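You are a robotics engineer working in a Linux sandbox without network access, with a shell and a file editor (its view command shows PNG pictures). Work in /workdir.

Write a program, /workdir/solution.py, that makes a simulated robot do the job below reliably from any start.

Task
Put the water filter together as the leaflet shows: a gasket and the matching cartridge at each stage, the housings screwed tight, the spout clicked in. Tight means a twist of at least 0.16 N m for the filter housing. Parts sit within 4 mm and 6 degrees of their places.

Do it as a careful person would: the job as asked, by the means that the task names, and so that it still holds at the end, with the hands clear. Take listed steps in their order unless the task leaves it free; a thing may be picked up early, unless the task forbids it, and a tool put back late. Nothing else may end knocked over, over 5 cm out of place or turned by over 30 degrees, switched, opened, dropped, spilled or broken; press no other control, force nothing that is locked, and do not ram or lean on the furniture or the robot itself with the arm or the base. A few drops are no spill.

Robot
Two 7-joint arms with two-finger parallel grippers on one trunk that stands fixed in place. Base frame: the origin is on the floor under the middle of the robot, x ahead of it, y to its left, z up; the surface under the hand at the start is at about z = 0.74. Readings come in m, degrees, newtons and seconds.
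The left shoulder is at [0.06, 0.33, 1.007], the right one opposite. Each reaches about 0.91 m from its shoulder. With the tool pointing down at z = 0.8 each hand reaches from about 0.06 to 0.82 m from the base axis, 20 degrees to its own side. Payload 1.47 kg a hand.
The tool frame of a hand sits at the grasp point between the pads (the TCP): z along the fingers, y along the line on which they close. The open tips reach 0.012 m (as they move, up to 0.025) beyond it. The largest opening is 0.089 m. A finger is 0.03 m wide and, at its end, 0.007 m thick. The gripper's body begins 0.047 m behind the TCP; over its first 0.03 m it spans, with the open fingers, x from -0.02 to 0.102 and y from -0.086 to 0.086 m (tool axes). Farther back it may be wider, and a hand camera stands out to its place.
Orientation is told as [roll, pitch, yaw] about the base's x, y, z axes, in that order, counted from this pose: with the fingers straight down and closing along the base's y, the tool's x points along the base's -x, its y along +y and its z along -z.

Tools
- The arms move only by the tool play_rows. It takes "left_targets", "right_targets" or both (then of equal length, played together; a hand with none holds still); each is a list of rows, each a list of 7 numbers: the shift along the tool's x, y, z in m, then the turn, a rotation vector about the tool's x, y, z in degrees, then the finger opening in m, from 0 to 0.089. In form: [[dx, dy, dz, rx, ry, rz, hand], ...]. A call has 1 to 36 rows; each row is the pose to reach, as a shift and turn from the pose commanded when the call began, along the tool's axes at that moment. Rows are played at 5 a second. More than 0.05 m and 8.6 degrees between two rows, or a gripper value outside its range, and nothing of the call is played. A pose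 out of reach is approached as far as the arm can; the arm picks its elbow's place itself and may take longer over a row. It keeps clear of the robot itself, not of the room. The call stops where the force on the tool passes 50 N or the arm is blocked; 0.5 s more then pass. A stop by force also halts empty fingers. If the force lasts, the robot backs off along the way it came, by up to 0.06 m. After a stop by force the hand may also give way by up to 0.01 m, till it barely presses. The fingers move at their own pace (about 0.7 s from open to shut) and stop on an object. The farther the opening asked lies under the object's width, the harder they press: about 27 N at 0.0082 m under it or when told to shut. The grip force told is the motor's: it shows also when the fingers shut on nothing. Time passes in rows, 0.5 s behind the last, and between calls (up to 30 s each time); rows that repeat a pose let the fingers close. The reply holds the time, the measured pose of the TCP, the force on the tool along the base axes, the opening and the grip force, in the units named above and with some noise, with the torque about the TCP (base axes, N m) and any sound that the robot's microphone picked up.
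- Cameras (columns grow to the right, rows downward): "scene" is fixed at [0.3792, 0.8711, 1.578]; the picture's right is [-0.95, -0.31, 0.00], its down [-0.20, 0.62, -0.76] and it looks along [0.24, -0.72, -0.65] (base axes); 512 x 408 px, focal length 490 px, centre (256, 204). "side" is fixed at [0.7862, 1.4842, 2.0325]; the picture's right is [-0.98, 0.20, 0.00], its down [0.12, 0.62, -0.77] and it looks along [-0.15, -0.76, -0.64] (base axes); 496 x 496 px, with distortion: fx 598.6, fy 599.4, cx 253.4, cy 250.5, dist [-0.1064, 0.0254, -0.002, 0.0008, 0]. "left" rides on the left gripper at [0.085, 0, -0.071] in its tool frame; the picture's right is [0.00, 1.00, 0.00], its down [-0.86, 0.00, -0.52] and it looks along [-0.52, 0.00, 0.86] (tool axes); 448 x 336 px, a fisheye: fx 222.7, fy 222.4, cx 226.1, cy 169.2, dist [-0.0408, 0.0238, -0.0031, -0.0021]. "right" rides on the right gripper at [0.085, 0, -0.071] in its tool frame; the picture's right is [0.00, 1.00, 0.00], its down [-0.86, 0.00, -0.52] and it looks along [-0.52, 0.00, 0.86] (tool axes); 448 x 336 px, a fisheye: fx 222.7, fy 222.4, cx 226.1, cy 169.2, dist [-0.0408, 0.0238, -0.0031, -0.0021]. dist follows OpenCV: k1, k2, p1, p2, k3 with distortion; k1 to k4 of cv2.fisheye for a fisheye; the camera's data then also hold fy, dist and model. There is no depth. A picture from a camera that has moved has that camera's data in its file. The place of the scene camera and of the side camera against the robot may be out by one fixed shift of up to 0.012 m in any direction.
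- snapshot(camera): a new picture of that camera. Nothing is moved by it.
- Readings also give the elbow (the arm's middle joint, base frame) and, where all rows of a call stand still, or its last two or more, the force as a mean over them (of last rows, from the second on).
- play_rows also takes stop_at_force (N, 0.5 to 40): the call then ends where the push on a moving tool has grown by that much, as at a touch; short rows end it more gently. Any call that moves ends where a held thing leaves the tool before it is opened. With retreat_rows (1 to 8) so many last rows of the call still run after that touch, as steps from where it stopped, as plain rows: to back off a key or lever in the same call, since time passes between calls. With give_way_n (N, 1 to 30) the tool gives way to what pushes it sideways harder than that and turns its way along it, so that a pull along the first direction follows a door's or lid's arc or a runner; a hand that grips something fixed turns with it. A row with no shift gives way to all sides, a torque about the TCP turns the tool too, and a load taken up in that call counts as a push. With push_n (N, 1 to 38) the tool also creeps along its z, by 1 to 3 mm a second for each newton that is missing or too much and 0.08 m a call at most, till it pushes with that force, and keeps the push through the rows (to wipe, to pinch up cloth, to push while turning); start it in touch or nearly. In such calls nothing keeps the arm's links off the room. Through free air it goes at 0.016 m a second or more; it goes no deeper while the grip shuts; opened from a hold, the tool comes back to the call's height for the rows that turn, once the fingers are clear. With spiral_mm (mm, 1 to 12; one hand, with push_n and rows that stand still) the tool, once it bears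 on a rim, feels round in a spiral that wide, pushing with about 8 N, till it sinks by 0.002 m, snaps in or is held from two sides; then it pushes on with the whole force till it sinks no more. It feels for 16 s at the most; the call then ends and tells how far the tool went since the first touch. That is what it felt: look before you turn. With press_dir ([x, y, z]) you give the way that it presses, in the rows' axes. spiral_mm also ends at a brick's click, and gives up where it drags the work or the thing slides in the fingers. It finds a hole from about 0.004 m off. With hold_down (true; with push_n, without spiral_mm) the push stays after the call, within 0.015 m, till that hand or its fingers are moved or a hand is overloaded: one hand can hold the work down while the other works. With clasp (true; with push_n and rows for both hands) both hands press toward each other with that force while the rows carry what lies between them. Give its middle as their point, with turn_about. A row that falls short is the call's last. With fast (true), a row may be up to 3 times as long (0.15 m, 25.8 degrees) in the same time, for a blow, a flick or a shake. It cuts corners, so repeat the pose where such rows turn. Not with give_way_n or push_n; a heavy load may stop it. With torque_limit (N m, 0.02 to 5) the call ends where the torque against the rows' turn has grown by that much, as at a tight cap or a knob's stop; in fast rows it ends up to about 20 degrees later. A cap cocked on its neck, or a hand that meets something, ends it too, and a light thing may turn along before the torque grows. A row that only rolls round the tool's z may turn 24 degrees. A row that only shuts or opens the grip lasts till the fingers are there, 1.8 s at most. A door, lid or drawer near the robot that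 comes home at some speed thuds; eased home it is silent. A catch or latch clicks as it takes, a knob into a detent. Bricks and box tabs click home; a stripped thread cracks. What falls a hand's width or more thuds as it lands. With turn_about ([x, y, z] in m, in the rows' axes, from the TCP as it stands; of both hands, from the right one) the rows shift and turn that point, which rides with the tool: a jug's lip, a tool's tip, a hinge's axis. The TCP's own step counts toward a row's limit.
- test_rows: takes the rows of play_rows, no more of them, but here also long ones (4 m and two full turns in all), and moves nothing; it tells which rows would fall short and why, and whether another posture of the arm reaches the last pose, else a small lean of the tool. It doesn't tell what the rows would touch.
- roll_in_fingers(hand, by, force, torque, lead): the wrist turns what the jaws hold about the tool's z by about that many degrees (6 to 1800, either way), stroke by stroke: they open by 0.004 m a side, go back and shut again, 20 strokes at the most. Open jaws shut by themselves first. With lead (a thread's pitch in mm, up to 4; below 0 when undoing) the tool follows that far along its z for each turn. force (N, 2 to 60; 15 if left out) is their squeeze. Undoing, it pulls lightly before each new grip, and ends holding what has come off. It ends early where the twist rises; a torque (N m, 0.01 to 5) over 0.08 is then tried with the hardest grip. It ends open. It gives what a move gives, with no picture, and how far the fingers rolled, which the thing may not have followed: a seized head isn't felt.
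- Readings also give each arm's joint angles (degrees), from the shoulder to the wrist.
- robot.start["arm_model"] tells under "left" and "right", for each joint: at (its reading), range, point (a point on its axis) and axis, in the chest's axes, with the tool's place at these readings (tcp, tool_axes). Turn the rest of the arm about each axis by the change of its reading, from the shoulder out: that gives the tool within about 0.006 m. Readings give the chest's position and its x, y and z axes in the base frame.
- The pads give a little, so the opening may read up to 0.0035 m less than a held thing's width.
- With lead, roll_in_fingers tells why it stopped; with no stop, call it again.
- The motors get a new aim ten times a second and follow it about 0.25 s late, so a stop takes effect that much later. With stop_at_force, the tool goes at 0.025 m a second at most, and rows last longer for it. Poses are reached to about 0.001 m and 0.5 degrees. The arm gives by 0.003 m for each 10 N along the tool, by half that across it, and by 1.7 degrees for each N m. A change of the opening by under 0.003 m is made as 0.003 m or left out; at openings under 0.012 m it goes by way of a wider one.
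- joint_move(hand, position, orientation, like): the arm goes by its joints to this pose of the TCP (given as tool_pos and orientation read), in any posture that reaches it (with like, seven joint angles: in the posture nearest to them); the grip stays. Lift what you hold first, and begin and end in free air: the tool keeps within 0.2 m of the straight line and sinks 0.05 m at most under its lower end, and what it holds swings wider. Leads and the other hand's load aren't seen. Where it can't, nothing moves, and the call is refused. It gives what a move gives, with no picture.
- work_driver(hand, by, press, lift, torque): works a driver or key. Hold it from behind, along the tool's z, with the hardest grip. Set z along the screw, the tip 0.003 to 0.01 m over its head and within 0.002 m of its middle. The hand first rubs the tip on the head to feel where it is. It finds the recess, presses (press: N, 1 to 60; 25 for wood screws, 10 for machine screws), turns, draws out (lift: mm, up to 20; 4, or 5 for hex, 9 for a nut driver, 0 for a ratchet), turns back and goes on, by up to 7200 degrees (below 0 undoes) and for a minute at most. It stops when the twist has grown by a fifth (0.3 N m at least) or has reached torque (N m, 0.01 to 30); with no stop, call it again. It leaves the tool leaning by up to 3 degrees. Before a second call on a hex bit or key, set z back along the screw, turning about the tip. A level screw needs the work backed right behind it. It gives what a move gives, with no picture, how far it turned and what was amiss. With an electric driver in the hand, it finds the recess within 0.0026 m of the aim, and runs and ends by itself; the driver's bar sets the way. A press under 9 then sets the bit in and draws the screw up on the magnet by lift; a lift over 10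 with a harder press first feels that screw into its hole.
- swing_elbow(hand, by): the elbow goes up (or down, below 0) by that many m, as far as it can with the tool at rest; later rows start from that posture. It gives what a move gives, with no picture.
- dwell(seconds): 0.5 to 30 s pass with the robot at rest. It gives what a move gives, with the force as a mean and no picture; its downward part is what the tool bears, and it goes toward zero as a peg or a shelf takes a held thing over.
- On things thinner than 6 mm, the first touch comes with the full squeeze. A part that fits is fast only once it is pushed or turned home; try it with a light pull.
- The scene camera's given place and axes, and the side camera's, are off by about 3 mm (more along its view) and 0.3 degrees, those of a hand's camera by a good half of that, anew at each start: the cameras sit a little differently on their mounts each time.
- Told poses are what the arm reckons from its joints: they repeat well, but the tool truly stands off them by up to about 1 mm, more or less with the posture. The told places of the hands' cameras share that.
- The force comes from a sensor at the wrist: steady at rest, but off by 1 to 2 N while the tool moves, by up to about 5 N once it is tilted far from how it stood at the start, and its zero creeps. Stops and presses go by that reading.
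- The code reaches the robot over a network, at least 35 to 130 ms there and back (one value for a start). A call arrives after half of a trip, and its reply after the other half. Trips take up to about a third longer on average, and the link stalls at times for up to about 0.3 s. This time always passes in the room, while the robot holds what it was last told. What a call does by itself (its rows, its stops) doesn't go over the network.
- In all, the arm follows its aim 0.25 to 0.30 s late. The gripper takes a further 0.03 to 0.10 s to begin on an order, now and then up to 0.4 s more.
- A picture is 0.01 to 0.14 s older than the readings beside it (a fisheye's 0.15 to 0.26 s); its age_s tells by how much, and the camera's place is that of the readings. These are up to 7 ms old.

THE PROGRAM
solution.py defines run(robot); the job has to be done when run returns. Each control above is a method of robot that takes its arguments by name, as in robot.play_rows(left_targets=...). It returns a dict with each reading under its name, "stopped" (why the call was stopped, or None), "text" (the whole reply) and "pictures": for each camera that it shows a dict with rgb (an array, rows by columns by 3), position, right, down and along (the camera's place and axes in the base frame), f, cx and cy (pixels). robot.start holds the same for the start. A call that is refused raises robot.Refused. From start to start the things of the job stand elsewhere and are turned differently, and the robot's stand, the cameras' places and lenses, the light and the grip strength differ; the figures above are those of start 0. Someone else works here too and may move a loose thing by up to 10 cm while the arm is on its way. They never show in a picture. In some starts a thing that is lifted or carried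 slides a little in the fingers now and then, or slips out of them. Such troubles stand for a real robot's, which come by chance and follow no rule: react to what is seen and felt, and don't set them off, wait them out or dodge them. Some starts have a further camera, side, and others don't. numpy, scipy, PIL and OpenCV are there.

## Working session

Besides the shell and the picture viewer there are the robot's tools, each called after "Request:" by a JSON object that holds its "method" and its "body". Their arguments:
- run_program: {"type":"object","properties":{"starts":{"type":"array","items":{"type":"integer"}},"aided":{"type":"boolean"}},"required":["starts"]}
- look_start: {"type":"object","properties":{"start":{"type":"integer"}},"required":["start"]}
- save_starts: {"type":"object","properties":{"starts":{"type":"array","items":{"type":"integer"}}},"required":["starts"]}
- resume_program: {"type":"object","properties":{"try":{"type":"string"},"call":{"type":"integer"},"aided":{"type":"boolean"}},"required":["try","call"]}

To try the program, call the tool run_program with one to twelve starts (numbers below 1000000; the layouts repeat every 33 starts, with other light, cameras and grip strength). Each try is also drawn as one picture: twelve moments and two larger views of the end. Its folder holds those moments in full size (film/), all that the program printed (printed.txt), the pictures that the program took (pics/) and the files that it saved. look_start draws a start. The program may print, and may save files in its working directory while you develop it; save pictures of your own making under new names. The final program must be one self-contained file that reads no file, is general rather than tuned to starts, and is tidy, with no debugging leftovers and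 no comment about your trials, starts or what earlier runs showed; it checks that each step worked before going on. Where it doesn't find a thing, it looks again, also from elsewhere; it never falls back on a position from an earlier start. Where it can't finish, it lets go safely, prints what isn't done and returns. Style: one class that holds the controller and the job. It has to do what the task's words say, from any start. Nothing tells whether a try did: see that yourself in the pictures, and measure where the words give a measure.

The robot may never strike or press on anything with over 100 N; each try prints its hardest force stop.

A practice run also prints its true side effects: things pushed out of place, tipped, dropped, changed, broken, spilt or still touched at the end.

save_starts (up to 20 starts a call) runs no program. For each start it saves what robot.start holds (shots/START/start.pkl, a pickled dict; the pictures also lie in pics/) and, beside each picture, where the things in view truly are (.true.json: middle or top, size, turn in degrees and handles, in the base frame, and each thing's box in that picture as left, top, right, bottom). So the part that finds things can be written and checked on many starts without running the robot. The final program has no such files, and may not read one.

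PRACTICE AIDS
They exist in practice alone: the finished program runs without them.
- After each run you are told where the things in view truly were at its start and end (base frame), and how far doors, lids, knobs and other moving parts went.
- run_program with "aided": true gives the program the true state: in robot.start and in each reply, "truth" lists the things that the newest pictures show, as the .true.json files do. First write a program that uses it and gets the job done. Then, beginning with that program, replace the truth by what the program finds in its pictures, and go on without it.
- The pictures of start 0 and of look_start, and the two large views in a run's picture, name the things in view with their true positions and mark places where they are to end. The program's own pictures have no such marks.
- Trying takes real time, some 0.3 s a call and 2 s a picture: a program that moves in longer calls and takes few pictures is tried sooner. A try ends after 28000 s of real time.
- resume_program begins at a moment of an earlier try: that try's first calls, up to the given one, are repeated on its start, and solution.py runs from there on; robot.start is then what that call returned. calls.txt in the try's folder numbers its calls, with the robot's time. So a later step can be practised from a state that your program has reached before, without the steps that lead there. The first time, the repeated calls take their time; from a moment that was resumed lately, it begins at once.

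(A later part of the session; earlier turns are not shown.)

```bash
cd /workdir && cat src/a_head.py src/b_vision.py
```

```text
"""Puts the three-stage water filter together: gaskets, cartridges, housings, spout.

Lengths are in metres and angles in degrees, in the robot's base frame. A pose is a pair
(position, 3x3 matrix whose columns are the tool's axes).
"""
from contextlib import suppress
from functools import cache
from itertools import product
from types import SimpleNamespace

import cv2
import numpy as np
from scipy.ndimage import gaussian_filter1d
from scipy.spatial.transform import Rotation

UP = np.array([0.0, 0.0, 1.0])
FINGERS_DOWN = np.diag([-1.0, 1.0, -1.0])
HANDS = ("left", "right")

# The arms.
SHOULDER = {"left": np.array([0.06, 0.33, 1.007]), "right": np.array([0.06, -0.33, 1.007])}
PARKING = {"left": np.array([0.38, 0.48, 1.04]), "right": np.array([0.36, -0.42, 1.04])}
WRIST_LENGTH, WRIST_OFFSET, WRIST_BULGE, WRIST_RADIUS = 0.247, 0.076, 0.07, 0.045
MAX_STRETCH, FOLDED_STRETCH, ARM_GIVE = 0.636, 0.38, 0.0006
WIDE_OPEN, CAMERA_PLACE = 0.089, np.array([0.085, 0.0, -0.071])

# The table and the base. The base's own frame has x to its back and y to its left.
TABLE, TRAY_FLOOR, RIB_TOP = 0.74, 0.744, 0.753
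TABLE_FRONT, TABLE_HALF_WIDTH, LEAFLET_FOOT = 0.44, 0.565, 0.84
BASE_HALF = np.array([0.045, 0.1625])
BASE_TOP, BOSS_TOP, SPIGOT_TOP, SOCKET_TOP = 0.773, 0.787, 0.805, 0.789
STAGES, SOCKET = (0.118, 0.030, -0.058), -0.133
TRAY_HALF, SPOUT_HOLDER = np.array([0.085, 0.135]), np.array([-0.050, 0.044, 0.003])
WOOD = np.array([165.0, 107.0, 59.0])

# The ways to look over a part of the table: from which sides, from how far, and at which x the camera aims.
VIEWPOINTS = (((15, 55, 95), 0.34, 0.70), ((0, 35, 75, 120), 0.3, 0.63))

# The manners of travel, in the order of choice: the room to keep, a first step aside, and how far to rise.
# A load rather makes a detour to the left or right than goes high, so that it can't fall far.
RISES, DETOURS = (0, 0.02, 0.04, 0.07, 0.1, 0.14, 0.18, 0.24), (0, 0.05, -0.05, 0.1, -0.1, 0.15, -0.15)
EMPTY_MANNERS = ((0.015, 0, RISES), (0.005, 0, RISES))
LOADED_MANNERS = ((0.028, 0, RISES[:3]), (0.015, 0, RISES[1:3]), (0.028, 0, RISES[3:]), *EMPTY_MANNERS,
                  (0.005, 0.045, RISES))

# The parts: radius and length.
CARTRIDGES = ("sediment", "carbon", "mineral")
CYLINDERS = (*CARTRIDGES, "housing")
SIZE = {"gasket": (0.0275, 0.004), "housing": (0.029, 0.121), "spout": (0.009, 0.187),
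        **dict.fromkeys(CARTRIDGES, (0.0175, 0.095))}
ARCH_RADIUS, ARCH_HEIGHT, TUBE_RADIUS = 0.030, 0.152, 0.0046
COUNT = {"tray": 2, "housing": 3, "gasket": 3, **dict.fromkeys(CARTRIDGES, 1), "spout": 1}

# The height of a part's foot: where it hovers over its place, and where it comes to rest there.
HEIGHTS = {"gasket": (0.835, BASE_TOP), "housing": (0.906, 0.7835), "spout": (0.815, 0.7735),
           **dict.fromkeys(CARTRIDGES, (0.832, BOSS_TOP))}
TIGHT_TORQUE, THREAD_PITCH, THREAD_ANGLE = 0.25, 2, 1060

# The fingers' opening round a part, the opening asked to hold it, and its width between them.
# A ring is taken across where the fingers can reach down past it, and else by its wall.
WALL = "gasket's wall"
OPENINGS = {"gasket": (0.063, 0.0335, 0.034), WALL: (0.019, 0.0, 0.011), "housing": (0.075, 0.04, 0.056),
            "spout": (0.04, 0.0, 0.009), **dict.fromkeys(CARTRIDGES, (0.048, 0.02, 0.035))}

# Ways to hold a part: how far under its top and off its axis, how far the fingers lean, and from which sides.
ALL_ROUND = range(0, 360, 15)
TOP_LEANS = (0, 10, -10, 18, -18, 25, -25)
SIDE_HOLDS = [(drop, 0, way * lean, ALL_ROUND) for way in (1, -1)
              for drop, lean in ((0.025, 45), (0.03, 60), (0.04, 75), (0.04, 90), (0.06, 90), (0.06, 105))]
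HOLDS = {"gasket": [(0.002, 0, lean, (0, 180)) for lean in range(0, 21, 4)]
         + [(0.002, aside, lean, ALL_ROUND) for aside in (0.022, -0.022) for lean in (0, 8, 16)],
         "housing": [(0.012, 0, lean, ALL_ROUND) for lean in TOP_LEANS] + SIDE_HOLDS,
         "spout": [(0.015, 0, lean, (0, 180)) for lean in TOP_LEANS[:3]]
         + [(0.085, 0, way * lean, (0, 90, 180, 270)) for way in (1, -1) for lean in (60, 75, 90, 105)],
         **dict.fromkeys(CARTRIDGES, [(0.005, 0, lean, ALL_ROUND) for lean in TOP_LEANS] + SIDE_HOLDS)}


def other(hand):
    return HANDS[1 - HANDS.index(hand)]


def side_of(hand):
    return 1 if hand == "left" else -1


def unit(v):
    v = np.asarray(v, float)
    return v / (np.linalg.norm(v, axis=-1, keepdims=True) + 1e-12)


def heading(yaw):
    """The level direction at this yaw."""
    a = np.radians(yaw)
    return np.stack([np.cos(a), np.sin(a), np.zeros_like(a)], -1)


def bearing(v):
    return float(np.degrees(np.arctan2(v[1], v[0])))


def turn(axis, angle):
    return Rotation.from_rotvec(unit(axis) * angle, degrees=True).as_matrix()


def turn_between(a, b):
    """The least turn that takes direction a to direction b."""
    axis = np.cross(a, b)
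    return turn(axis, np.degrees(np.arctan2(np.linalg.norm(axis), a @ b)))


def angle_between(a, b):
    return float(np.degrees(np.arccos(np.clip(unit(a) @ unit(b), -1, 1))))


def tool_frame(yaw, lean=0.0):
    """Fingers down with the camera behind them, facing `yaw`; the tips lean ahead by `lean`."""
    return Rotation.from_euler("yz", [-lean, yaw], degrees=True).as_matrix() @ FINGERS_DOWN


def at_height(p, z):
    return np.array([p[0], p[1], z])


def tip_reach(gap):
    """How far the fingertips stand beyond the TCP at this opening."""
    return float(np.interp(gap, [0.035, 0.055, 0.07, 0.089], [0.025, 0.022, 0.019, 0.0124]))


def lattice(xs, ys, zs, radius):
    """Spheres (x, y, z, radius) on a lattice."""
    return np.array([(x, y, z, radius) for x in xs for y in ys for z in zs])


def gripper_spheres(gap):
    """The gripper and its camera as spheres in the tool frame."""
    tip, half = tip_reach(gap), gap / 2
    knuckle = np.array([0, np.interp(gap, [0, 0.04, 0.066, 0.089], [0.042, 0.060, 0.071, 0.078]),
                        tip - np.interp(gap, [0.04, 0.089], [0.075, 0.082]), 0.010])
    across = (-0.0115, -0.004, 0.004, 0.0115)
    side = np.vstack([
        lattice(across, [half + 0.004], [tip - 0.004], 0.0042),
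        lattice((-0.008, 0, 0.008), [half + 0.0075], tip - np.linspace(0.015, 0.05, 5), 0.008),
        np.linspace([0, half + 0.008, tip - 0.048, 0.010], knuckle, 5),
        np.linspace(knuckle, [0, 0.045, -0.085, 0.010], 3)])
    body = [lattice((-0.008, 0.017), np.linspace(-0.038, 0.038, 5), (-0.062, -0.08), 0.016),
            lattice([0], (-0.02, 0.02), (-0.105, -0.135), 0.036),
            lattice([-0.038], [0], (-0.095, -0.115), 0.022),
            lattice([0], [0], (-0.165, -0.2, -0.24, -0.275), WRIST_RADIUS),
            np.linspace([0.093, 0, -0.083, 0.021], [0.045, 0, -0.118, 0.010], 4)]
    return np.vstack([side, side * [1, -1, 1, 1], *body])


def spout_line(count=20):
    """The middle line of the spout's tube: foot at the origin, arch towards -x."""
    a = np.linspace(0, np.pi, count)
    arch = np.stack([ARCH_RADIUS * (np.cos(a) - 1), 0 * a, ARCH_HEIGHT + ARCH_RADIUS * np.sin(a)], -1)
    return np.vstack([np.linspace([0, 0, 0.055], arch[0], count, endpoint=False), arch,
                      np.linspace(arch[-1], arch[-1] - 0.016 * UP, count // 4 + 1)[1:]])


def new_part(kind, foot, axes=None):
    """A part: the middle of its lower end, and its own axes with z along its length."""
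    return SimpleNamespace(kind=kind, foot=np.array(foot, float), axes=np.eye(3) if axes is None else axes)


def along(part, distance):
    return part.foot + distance * part.axes[:, 2]


def middle(part):
    return along(part, SIZE[part.kind][1] / 2 if part.kind in SIZE else 0.0)


def lean_of(part):
    return angle_between(part.axes[:, 2], UP)


def part_spheres(part):
    """The part as spheres."""
    radius, length = SIZE[part.kind]
    if part.kind == "spout":
        local = np.vstack([np.c_[spout_line(12), np.full(27, TUBE_RADIUS + 0.001)],
                           lattice([0], [0], (0.005, 0.012), TUBE_RADIUS),
                           lattice([0], [0], (0.022, 0.034, 0.046), radius)])
    else:
        small = min(0.007, length / 2)
        ring = heading(np.arange(0, 360, 30)) * (radius - small)
        levels = np.linspace(small, length - small, 1 + int(length / 0.015))
        local = np.vstack([np.c_[ring + z * UP, np.full(len(ring), small)] for z in levels])
    return np.c_[part.foot + local[:, :3] @ part.axes.T, local[:, 3]]


def prism_distance(plan, z, low, high):
    """The distance to an upright prism, given the distance to its ground plan."""
    tall = np.maximum(low - z, z - high)
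    return np.hypot(np.maximum(plan, 0), np.maximum(tall, 0)) + np.minimum(np.maximum(plan, tall), 0)


def prisms_of(thing, x, y, z):
    """The thing as upright prisms in its own frame: (distance to the ground plan, lowest and highest level)."""
    if thing.kind == "base":
        stage = np.min([np.hypot(x, y - at) for at in STAGES], 0)
        return [(np.maximum(abs(x) - BASE_HALF[0], abs(y) - BASE_HALF[1]), 0, BASE_TOP - TABLE),
                (stage - 0.022, 0, BOSS_TOP - TABLE), (stage - 0.006, 0, SPIGOT_TOP - TABLE),
                (np.hypot(x, y - SOCKET) - 0.012, 0, SOCKET_TOP - TABLE)]
    if thing.kind == "tray":
        plan = np.maximum(abs(x) - TRAY_HALF[0], abs(y) - TRAY_HALF[1])
        ribs = np.maximum(abs(x + 0.043) - 0.03, abs(np.minimum(abs(y), abs(abs(y) - 0.088)) - 0.012) - 0.002)
        return [(plan, 0, TRAY_FLOOR - TABLE), (np.minimum(abs(plan + 0.002) - 0.002, ribs), 0, RIB_TOP - TABLE)]
    if thing.kind == "spout":
        arch = np.hypot(np.hypot(x + ARCH_RADIUS, np.maximum(z - ARCH_HEIGHT, 0)) - ARCH_RADIUS, y)
        return [(arch - TUBE_RADIUS, 0.13, 1), (np.hypot(x, y) - TUBE_RADIUS, 0, ARCH_HEIGHT),
                (np.hypot(x, y) - 0.012, 0, 0.052)]
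    if thing.kind == "cap":
        return [(np.hypot(x, y) - 0.0265, 0.105, 0.119)]
    if thing.kind == "gasket":
        return [(abs(np.hypot(x, y) - 0.025) - 0.0025, 0, SIZE["gasket"][1])]
    return [(np.hypot(x, y) - SIZE[thing.kind][0], 0, SIZE[thing.kind][1])]


def local_coordinates(thing, points):
    return np.moveaxis((points - thing.foot) @ thing.axes, -1, 0)


def distance_to(thing, points):
    """The distance from each point to the thing; below zero inside it."""
    x, y, z = local_coordinates(thing, points)
    return np.min([prism_distance(plan, z, low, high) for plan, low, high in prisms_of(thing, x, y, z)], 0)


def pose_of(part):
    return part.foot, part.axes


def chained(outer, inner):
    """The pose `inner`, which is given in the frame `outer`, told in that frame's own parent."""
    return outer[0] + outer[1] @ inner[0], outer[1] @ inner[1]


def inverse(pose):
    return -pose[1].T @ pose[0], pose[1].T


def moved(part, pose):
    return new_part(part.kind, *chained(pose, pose_of(part)))


def tool_for(part, load):
    """The pose of the tool at which the load, a part in the tool's frame, lies where this part does."""
    return chained(pose_of(part), inverse(pose_of(load)))


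def grasp_of(load):
    """What lies between the fingers: the whole part, or a ring's wall."""
    return WALL if load.kind == "gasket" and abs(load.foot[1]) > 0.012 else load.kind


def handiest(choices):
    """The possible ones among (effort, choice) pairs, from the least effort on."""
    return [choice for effort, choice in sorted(choices, key=lambda entry: entry[0]) if effort < np.inf]

# ---------------------------------------------------------------------- outlines
# A shape is a table of edge points: place, tangent, the two faces that meet there, and rounding.

def edge_table(points, tangents, front, back, radius):
    columns = np.broadcast_arrays(points, tangents, front, back)
    return np.hstack([*columns, np.full((len(points), 1), radius)])


def crease(points, one, two, radius=0.0):
    return np.vstack([edge_table(points, np.cross(a, b), a, b, radius) for a, b in ((one, two), (two, one))])


def tube(line, radius):
    tangents = unit(np.gradient(line, axis=0))
    return np.vstack([edge_table(line, way * tangents, 0.0, 0.0, radius) for way in (1, -1)])


def frame_shape(half, z, face, rounding=0.0):
    """The four level edges of a box's top or bottom face."""
    tables = []
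    for out in heading(np.arange(0, 360, 90.0)):
        side = np.cross(UP, out)
        span = abs(side[:2]) @ half - 0.006
        line = out * (abs(out[:2]) @ half - rounding) + np.outer(np.linspace(-span, span, int(span / 0.005)), side)
        tables.append(crease(line + z * UP - rounding * face, out, face, rounding))
    return np.vstack(tables)


def drum_shape(radius, low, high):
    out = heading(np.arange(0, 360, 12.0))
    line = np.outer(np.linspace(low + 0.003, high - 0.003, 2 + int((high - low) / 0.007)), UP)
    return np.vstack([tube(line, radius), crease(radius * out + low * UP, out, -UP),
                      crease(radius * out + high * UP, out, UP)])


def rim_shape(radius, z, face, near_side=False):
    """The round edge of a level face, wherever that face shows; or only where the wall under it shows too."""
    out = heading(np.arange(0, 360, 12.0))
    return edge_table(abs(radius) * out + z * UP, np.sign(radius) * np.cross(face, out), face, -out * near_side, 0.0)


SHAPES = {"base": frame_shape(BASE_HALF, BASE_TOP - TABLE, UP, 0.004),
          "tray": np.vstack([frame_shape(TRAY_HALF, RIB_TOP - TABLE, UP), frame_shape(TRAY_HALF, 0, -UP)]),
          "gasket": tube(0.0254 * heading(np.arange(0, 360, 10.0)) + 0.0023 * UP, 0.0031),
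          "spout": np.vstack([tube(spout_line(), TUBE_RADIUS), drum_shape(0.009, 0.015, 0.052),
                              tube(np.linspace(0.002 * UP, 0.011 * UP, 4), TUBE_RADIUS)]),
          "housing": np.vstack([drum_shape(0.0286, 0.103, 0.118), rim_shape(0.026, 0.1205, UP, near_side=True),
                                drum_shape(0.029, 0.001, 0.0145), rim_shape(-0.0235, 0.0145, UP),
                                rim_shape(-0.0235, 0.001, -UP)]),
          **dict.fromkeys(CARTRIDGES, np.vstack([drum_shape(0.0186, 0.001, 0.095),
                                                 rim_shape(0.0187, 0.095, UP, near_side=True)]))}

# The colour map of each kind, and for some the mix of red, green and blue in which they outshine what is round them.
COLOUR = {"base": "white", "tray": "green", "gasket": "red", "housing": "white", "spout": "chrome",
          "sediment": "white", "carbon": "black", "mineral": "blue"}
MIX = {"base": (0, 0, 1), "tray": (-1, 1, 0), "gasket": (0.5, -1.25, 0)}

# What proves a thing to be there: in a search, the least share of its outline with an edge on it and the least
# contrast; in a look at where it should be, the least score.
PROOF = {"base": (0.4, 0.2, 0.4), "tray": (0.4, 0.2, 0.4), "gasket": (0.5, 0.4, 0.55),
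         "housing": (0.48, 0.24, 0.46), "spout": (0.22, 0.38, 0.55),
         "sediment": (0.55, 0.35, 0.56), "carbon": (0.55, 0.35, 0.7), "mineral": (0.55, 0.35, 0.7)}


def outline(shape, foot, axes, eye):
    """The edge points, the way out of the silhouette at each, and whether each is on the silhouette.

    `foot` and `axes` may hold many poses at once.
    """
    points, tangents, front, back, radius = shape[:, :3], shape[:, 3:6], shape[:, 6:9], shape[:, 9:12], shape[:, 12:]
    rays = points - (eye - foot)[..., None, :] @ axes
    shown = ((rays * front).sum(-1) <= 0) & ((rays * back).sum(-1) >= 0)
    out = np.cross(rays, tangents)
    distance = np.sqrt((out ** 2).sum(-1, keepdims=True)) + 1e-9
    out /= distance
    sine = np.minimum(radius / distance, 0.7)
    points = points + radius * (np.sqrt(1 - sine ** 2) * out - sine * np.cross(tangents, out))
    to_base = np.swapaxes(axes, -1, -2)
    return foot[..., None, :] + points @ to_base, out @ to_base, shown & (distance[..., 0] > 2 * radius[:, 0])


# ---------------------------------------------------------------------- pictures

def ramp(x, zero, one):
    return np.clip((x - zero) / (one - zero), 0, 1)


def chroma(rgb):
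    red, green, blue = np.log(cv2.GaussianBlur(rgb, (0, 0), 0.6) + 4).transpose(2, 0, 1)
    return red - green, blue - green


def balanced(rgb):
    """The picture with exposure and colour cast evened out on the table's wood."""
    rgb = rgb.astype(np.float32)
    red, blue = chroma(rgb)
    wood = (abs(red - 0.43) < 0.2) & (abs(blue + 0.58) < 0.17)
    return rgb * np.float32(WOOD / np.median(rgb[wood], 0)) if wood.sum() > 1000 else rgb


def colour_maps(rgb):
    red, blue = chroma(rgb)
    light = rgb.max(-1)
    green = ramp(red, 0.2, 0.08) * ramp(blue, -0.08, -0.16) * ramp(red + blue, -0.1, -0.24) * ramp(light, 210, 180)
    smooth = cv2.GaussianBlur(rgb, (0, 0), 0.8)
    detail = np.linalg.norm(cv2.morphologyEx(smooth, cv2.MORPH_GRADIENT, np.ones((3, 3))), axis=-1)
    plain = np.maximum(green, ramp(red - blue, 0.55, 0.8))
    pale = ramp(rgb[..., 2], 85, 125) * ramp(abs(red - 0.11), 0.25, 0.15) * ramp(blue, -0.42, -0.3)
    grey = ramp(red + blue, -0.22, -0.1) * ramp(red, 0.45, 0.3) * ramp(blue - red, 0.5, 0.3)
    return {"green": green, "white": pale * (1 - green), "black": grey * ramp(light, 110, 78),
            "red": ramp(red + blue, 0.15, 0.35) * ramp(red, 0.4, 0.6), "blue": ramp(blue - red, 0.25, 0.55),
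            "chrome": ramp(cv2.GaussianBlur(detail * (1 - plain), (0, 0), 1.2), 6, 24)}


def project(view, points):
    local = (points - view.eye) @ view.axes
    off_axis = np.hypot(local[..., 0], local[..., 1]) + 1e-9
    angle = np.minimum(np.arctan2(off_axis, local[..., 2]), 1.5)
    bent = angle * np.polyval([*view.lens[::-1], 1], angle * angle)
    return local[..., :2] * (bent / off_axis)[..., None] * view.focal + view.centre


def sample(image, pixels):
    """The image's values at these places; 0 outside it."""
    flat = pixels.reshape(-1, 2).astype(np.float32)
    padded = np.resize(flat, (len(flat) // 1024 + 1, 1024, 2))
    values = cv2.remap(image, padded, None, cv2.INTER_LINEAR)
    return values.reshape(-1, *image.shape[2:])[:len(flat)].reshape(pixels.shape[:-1] + image.shape[2:])


def new_view(picture, pose, gap):
    """A picture of a hand's fisheye, with a mask of the pixels that the gripper leaves free."""
    rgb = balanced(picture["rgb"])
    view = SimpleNamespace(pose=pose, rgb=rgb, maps=colour_maps(rgb), eye=np.array(picture["position"], float),
                           axes=np.array([picture["right"], picture["down"], picture["along"]], float).T,
                           focal=np.array([picture["f"], picture.get("fy", picture["f"])]),
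                           centre=np.array([picture["cx"], picture["cy"]]) - 0.5, lens=list(picture["dist"])[:4])
    view.free = np.zeros(rgb.shape[:2], np.float32)
    cv2.circle(view.free[2:-2, 2:-2], tuple(int(v) - 2 for v in view.centre), int(0.97 * view.focal[0]), 1, -1)
    mask_gripper(view, pose, gap)
    return view


def mask_gripper(view, pose, gap):
    for corners in gripper_blocks(gap):
        hull = cv2.convexHull(project(view, pose[0] + corners @ pose[1].T).round().astype(np.int32))
        cv2.fillConvexPoly(view.free, hull, 0)
        cv2.polylines(view.free, [hull], True, 0, 4)


def gripper_blocks(gap):
    """Convex blocks in the tool frame that cover the fingers and the palm."""
    tip, half = tip_reach(gap), gap / 2
    knuckle = np.interp(gap, [0, 0.04, 0.066, 0.089], [0.052, 0.070, 0.081, 0.088])
    blocks = [list(product((-0.03, 0.031), np.linspace(-0.056, 0.056, 7), (-0.047, -0.06)))]
    for side in (1, -1):
        root = list(product((-0.016, 0.016), side * np.array([half - 0.001, half + 0.018]), [tip - 0.046]))
        blocks.append(root + list(product((-0.016, 0.016), side * np.array([half - 0.001, half + 0.008]), [tip])))
        blocks.append(root + list(product((-0.012, 0.012), side * np.array([0.03, knuckle]), (tip - 0.07, -0.075))))
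    return [np.array(block) for block in blocks]


def remount(view, change):
    """Shifts and turns the camera on its hand by a small change, told in the tool's axes."""
    frame = view.pose[1]
    view.eye = view.eye + frame @ change[:3]
    view.axes = Rotation.from_rotvec(frame @ change[3:]).as_matrix() @ view.axes


def in_sight(view, points, others):
    """How far each point is in the picture, clear of the gripper and not behind one of the other things."""
    way = points[:, None] + np.arange(0.004, 0.16, 0.005)[:, None] * unit(view.eye - points)[:, None]
    clear = np.all([(distance_to(thing, way) > 0).all(1) for thing in others], 0)
    return clear & (sample(view.free, project(view, points)) > 0.99)


def silhouette(part, view, others):
    """The points of the part's outline that are in sight, the way out at each, and their share of the whole."""
    points, out, shown = outline(SHAPES[part.kind], part.foot, part.axes, view.eye)
    seen = in_sight(view, points[shown], others)
    if part.kind == "housing":
        seen &= in_sight(view, points[shown], [new_part("cap", *pose_of(part))])
    return points[shown][seen], out[shown][seen], seen.sum() / (len(seen) + 1)


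def find_edges(view, mix, points, out, reach):
    """Looks `reach` pixels to both sides of each point for the edge.

    Gives the size of a pixel there, the edge's offset in pixels, and how much it is to be trusted.
    """
    pixels = project(view, points)
    across = project(view, points + 1e-4 * out) - pixels
    pixel_size = 1e-4 / np.linalg.norm(across, axis=-1)
    steps = np.arange(-reach - 1, reach + 1.1, 0.5)
    lines = pixels[:, None] + steps[:, None] * unit(across)[:, None]
    profile = gaussian_filter1d(sample(view.rgb, lines), 1.0, axis=1)
    slope = profile[:, :-2] - profile[:, 2:]
    slope = np.linalg.norm(slope, axis=-1) if mix is None else slope @ mix
    steps, rows = steps[1:-1], np.arange(len(points))
    best = 1 + np.argmax((slope * (1 - 0.6 * (steps / reach) ** 2))[:, 1:-1], 1)
    before, peak, after = (slope[rows, best + k] for k in (-1, 0, 1))
    offset = steps[best] + np.clip(0.25 * (after - before) / np.maximum(2 * peak - before - after, 1e-3), -0.5, 0.5)
    free = sample(view.free, lines[rows, best + 1]) * sample(view.free, pixels)
    return pixel_size, offset, ramp(peak, 3, 12) * (free > 0.99)


def refine(part, views, spread, reaches=(5, 3, 2, 2), others=(), frame=np.eye(3), camera_spread=0.0):
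    """Moves the part until its outline lies on the edges in the views.

    `spread` tells how far it may be off: along the axes of `frame`, and round them in degrees.
    With a `camera_spread` the camera's mounting is fitted too, and its change is returned.
    """
    spread = np.r_[spread[:3], np.radians(spread[3:]), 0.3, camera_spread * np.repeat([0.002, 0.004], 3)] + 1e-9
    total = np.zeros(13)
    for reach in reaches:
        pivot, lines = middle(part), []
        for view in views:
            (points, out, _), tool = silhouette(part, view, others), view.pose[1]
            if len(points):
                pixel_size, offset, trust = find_edges(view, MIX.get(part.kind), points, out, reach)
                effects = np.c_[out @ frame, np.cross(points - pivot, out) @ frame, pixel_size,
                                -out @ tool, -np.cross(points - view.eye, out) @ tool] / pixel_size[:, None]
                lines.append(np.c_[effects * spread, offset, trust])
        if not lines:
            break
        effects, offset, trust = np.split(np.vstack(lines), [13, 14], axis=1)
        miss = offset
        for tolerance in np.geomspace(reach, 0.15 * reach, 6):
            weighted = effects * trust / (1 + (miss / tolerance) ** 2) ** 2
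            step = np.linalg.solve(weighted.T @ effects + np.eye(13), (weighted * offset).sum(0) - total)
            miss = offset - effects @ step[:, None]
        total = (total + step) * (np.arange(13) != 6)
        step *= spread
        swing = Rotation.from_rotvec(frame @ step[3:6]).as_matrix()
        part.foot, part.axes = pivot + frame @ step[:3] + swing @ (part.foot - pivot), swing @ part.axes
        for view in views if camera_spread else ():
            remount(view, step[7:])
    return (total * spread)[7:]


def evidence(part, views, others=()):
    """How well the views bear the part out.

    Gives the share of its outline that is in sight, the share of that with an edge right on it,
    and how sharply the part's colour ends there.
    """
    colour, mix = COLOUR[part.kind], MIX.get(part.kind)
    shares, scores = [], [np.zeros((1, 2))]
    for view in views:
        points, out, share = silhouette(part, view, others)
        shares.append(share)
        if len(points):
            _, offset, trust = find_edges(view, mix, points, out, 2)
            inner = sample(view.maps[colour], project(view, points - 0.0025 * out))
            outer = sample(view.maps[colour], project(view, points + 0.005 * out))
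            scores.append(np.c_[trust * (abs(offset) < 1), inner - outer])
    return (max(shares), *np.vstack(scores).mean(0))


def score_of(part, views, others):
    share, edges, contrast = evidence(part, views, others)
    return (edges + contrast / 2) * (share > 0.15)


def best_fit(parts, views, spread, others, frame=np.eye(3)):
    """Fits each guess to the views and gives the one that explains the most; the first is the likeliest beforehand."""
    def merit(part):
        refine(part, views, spread, (5, 3, 2, 2), others, frame)
        share, edges, contrast = evidence(part, views, others)
        return share * (edges + contrast / 2 - 0.2 + 0.05 * (part is parts[0]))

    return max(parts, key=merit)


def resting_poses(kind):
    """The ways in which a thing can rest on the table, a tray or the base: (height of its foot, axes)."""
    yaws = [turn(UP, yaw) for yaw in np.arange(0, 360, 7.5)]
    if kind in ("base", "tray"):
        return [(TABLE, turn(UP, yaw)) for yaw in np.arange(-48, 49, 3) * (1 if kind == "base" else 1.9)]
    if kind == "gasket":
        return [(z, np.eye(3)) for z in (RIB_TOP, TRAY_FLOOR - 0.002, BASE_TOP)]
    if kind == "spout":
        on_its_side = [(height, turn([way, 0, 0], tilt)) for way in (1, -1)
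                       for height, tilt in ((0.008, 90), (0.022, 96), (0.036, 100), (0.05, 105), (0.005, 80))]
        on_its_nozzle = [(height, turn([0, -1, 0], tilt)) for height, tilt in ((0.054, 86), (0.038, 79))]
        return [(TABLE + height, yaw @ axes) for yaw in yaws for height, axes in on_its_side + on_its_nozzle]
    radius, length = SIZE[kind]
    lying = [(TRAY_FLOOR - 0.001 + radius, yaw @ turn([0, -1, 0], 90)) for yaw in yaws]
    propped_up = [(TABLE + 0.32 * length + 0.94 * radius, yaw @ turn([0, -1, 0], 110)) for yaw in yaws]
    return [(TRAY_FLOOR - 0.001, np.eye(3))] + lying[:48 if kind == "housing" else 24] + propped_up


def guesses(kind, views, low, high, step=0.004):
    """Resting poses between two corners of the table, from the one that fits the views best on down."""
    xs, ys = (np.arange(a - 0.14, b + 0.14, step) for a, b in zip(low, high))
    grid = np.stack([*np.meshgrid(xs, ys, indexing="ij"), np.zeros((len(xs), len(ys)))], -1)
    eye = np.mean([view.eye for view in views], 0) - at_height((np.array(low) + high) / 2, 0)

    @cache
    def plane(level):
        pixels = [project(view, grid + level * step * UP) for view in views]
        free = [sample(view.free, p) for view, p in zip(views, pixels)]
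        seen = sum(sample(view.maps[COLOUR[kind]], p) * f for view, p, f in zip(views, pixels, free))
        return seen / np.maximum(sum(free), min(2, len(views)))

    found = []
    for z, axes in resting_poses(kind):
        centre = at_height(middle(new_part(kind, z * UP, axes)), 0)
        points, out, shown = outline(SHAPES[kind], z * UP - centre, axes, eye)
        score = np.zeros(grid.shape[:2], np.float32)
        for depth, sign in ((-0.003, 1), (0.007, -1)):
            for i, j, level in ((points + depth * out)[shown] / step).round().astype(int):
                score += sign * np.roll(plane(level), (-i, -j), (0, 1))
        score *= ((grid[..., :2] >= low) & (grid[..., :2] <= high)).all(-1) / shown.sum()
        peaks = (score == cv2.dilate(score, np.ones((7, 7)))) & (score > 0.1)
        found += [(s, new_part(kind, p + z * UP - centre, axes)) for s, p in zip(score[peaks], grid[peaks])]
    return sorted(found, key=lambda entry: -entry[0])


def ribbing(housing, views, height):
    """How strongly the housing's band at this height shows the cap's 22 ribs."""
    strengths = [0.0]
    for view in views:
        angles = bearing((view.eye - along(housing, height)) @ housing.axes) + np.arange(-50, 51, 2.0)
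        pixels = project(view, along(housing, height) + 0.0285 * heading(angles) @ housing.axes.T)
        if sample(view.free, pixels).min() > 0.99:
            shade = np.log(sample(view.rgb, pixels).mean(-1) + 4)
            ripple = np.clip(shade - gaussian_filter1d(shade, 4), -0.03, 0.03)
            strengths.append(abs(ripple @ np.exp(22j * np.radians(angles))))
    return sum(strengths) / max(1, len(strengths) - 1)


def has_cap_at_foot(housing, views):
    """Whether a lying housing has been taken for the wrong way round."""
    return ribbing(housing, views, 0.009) > ribbing(housing, views, 0.112)
```

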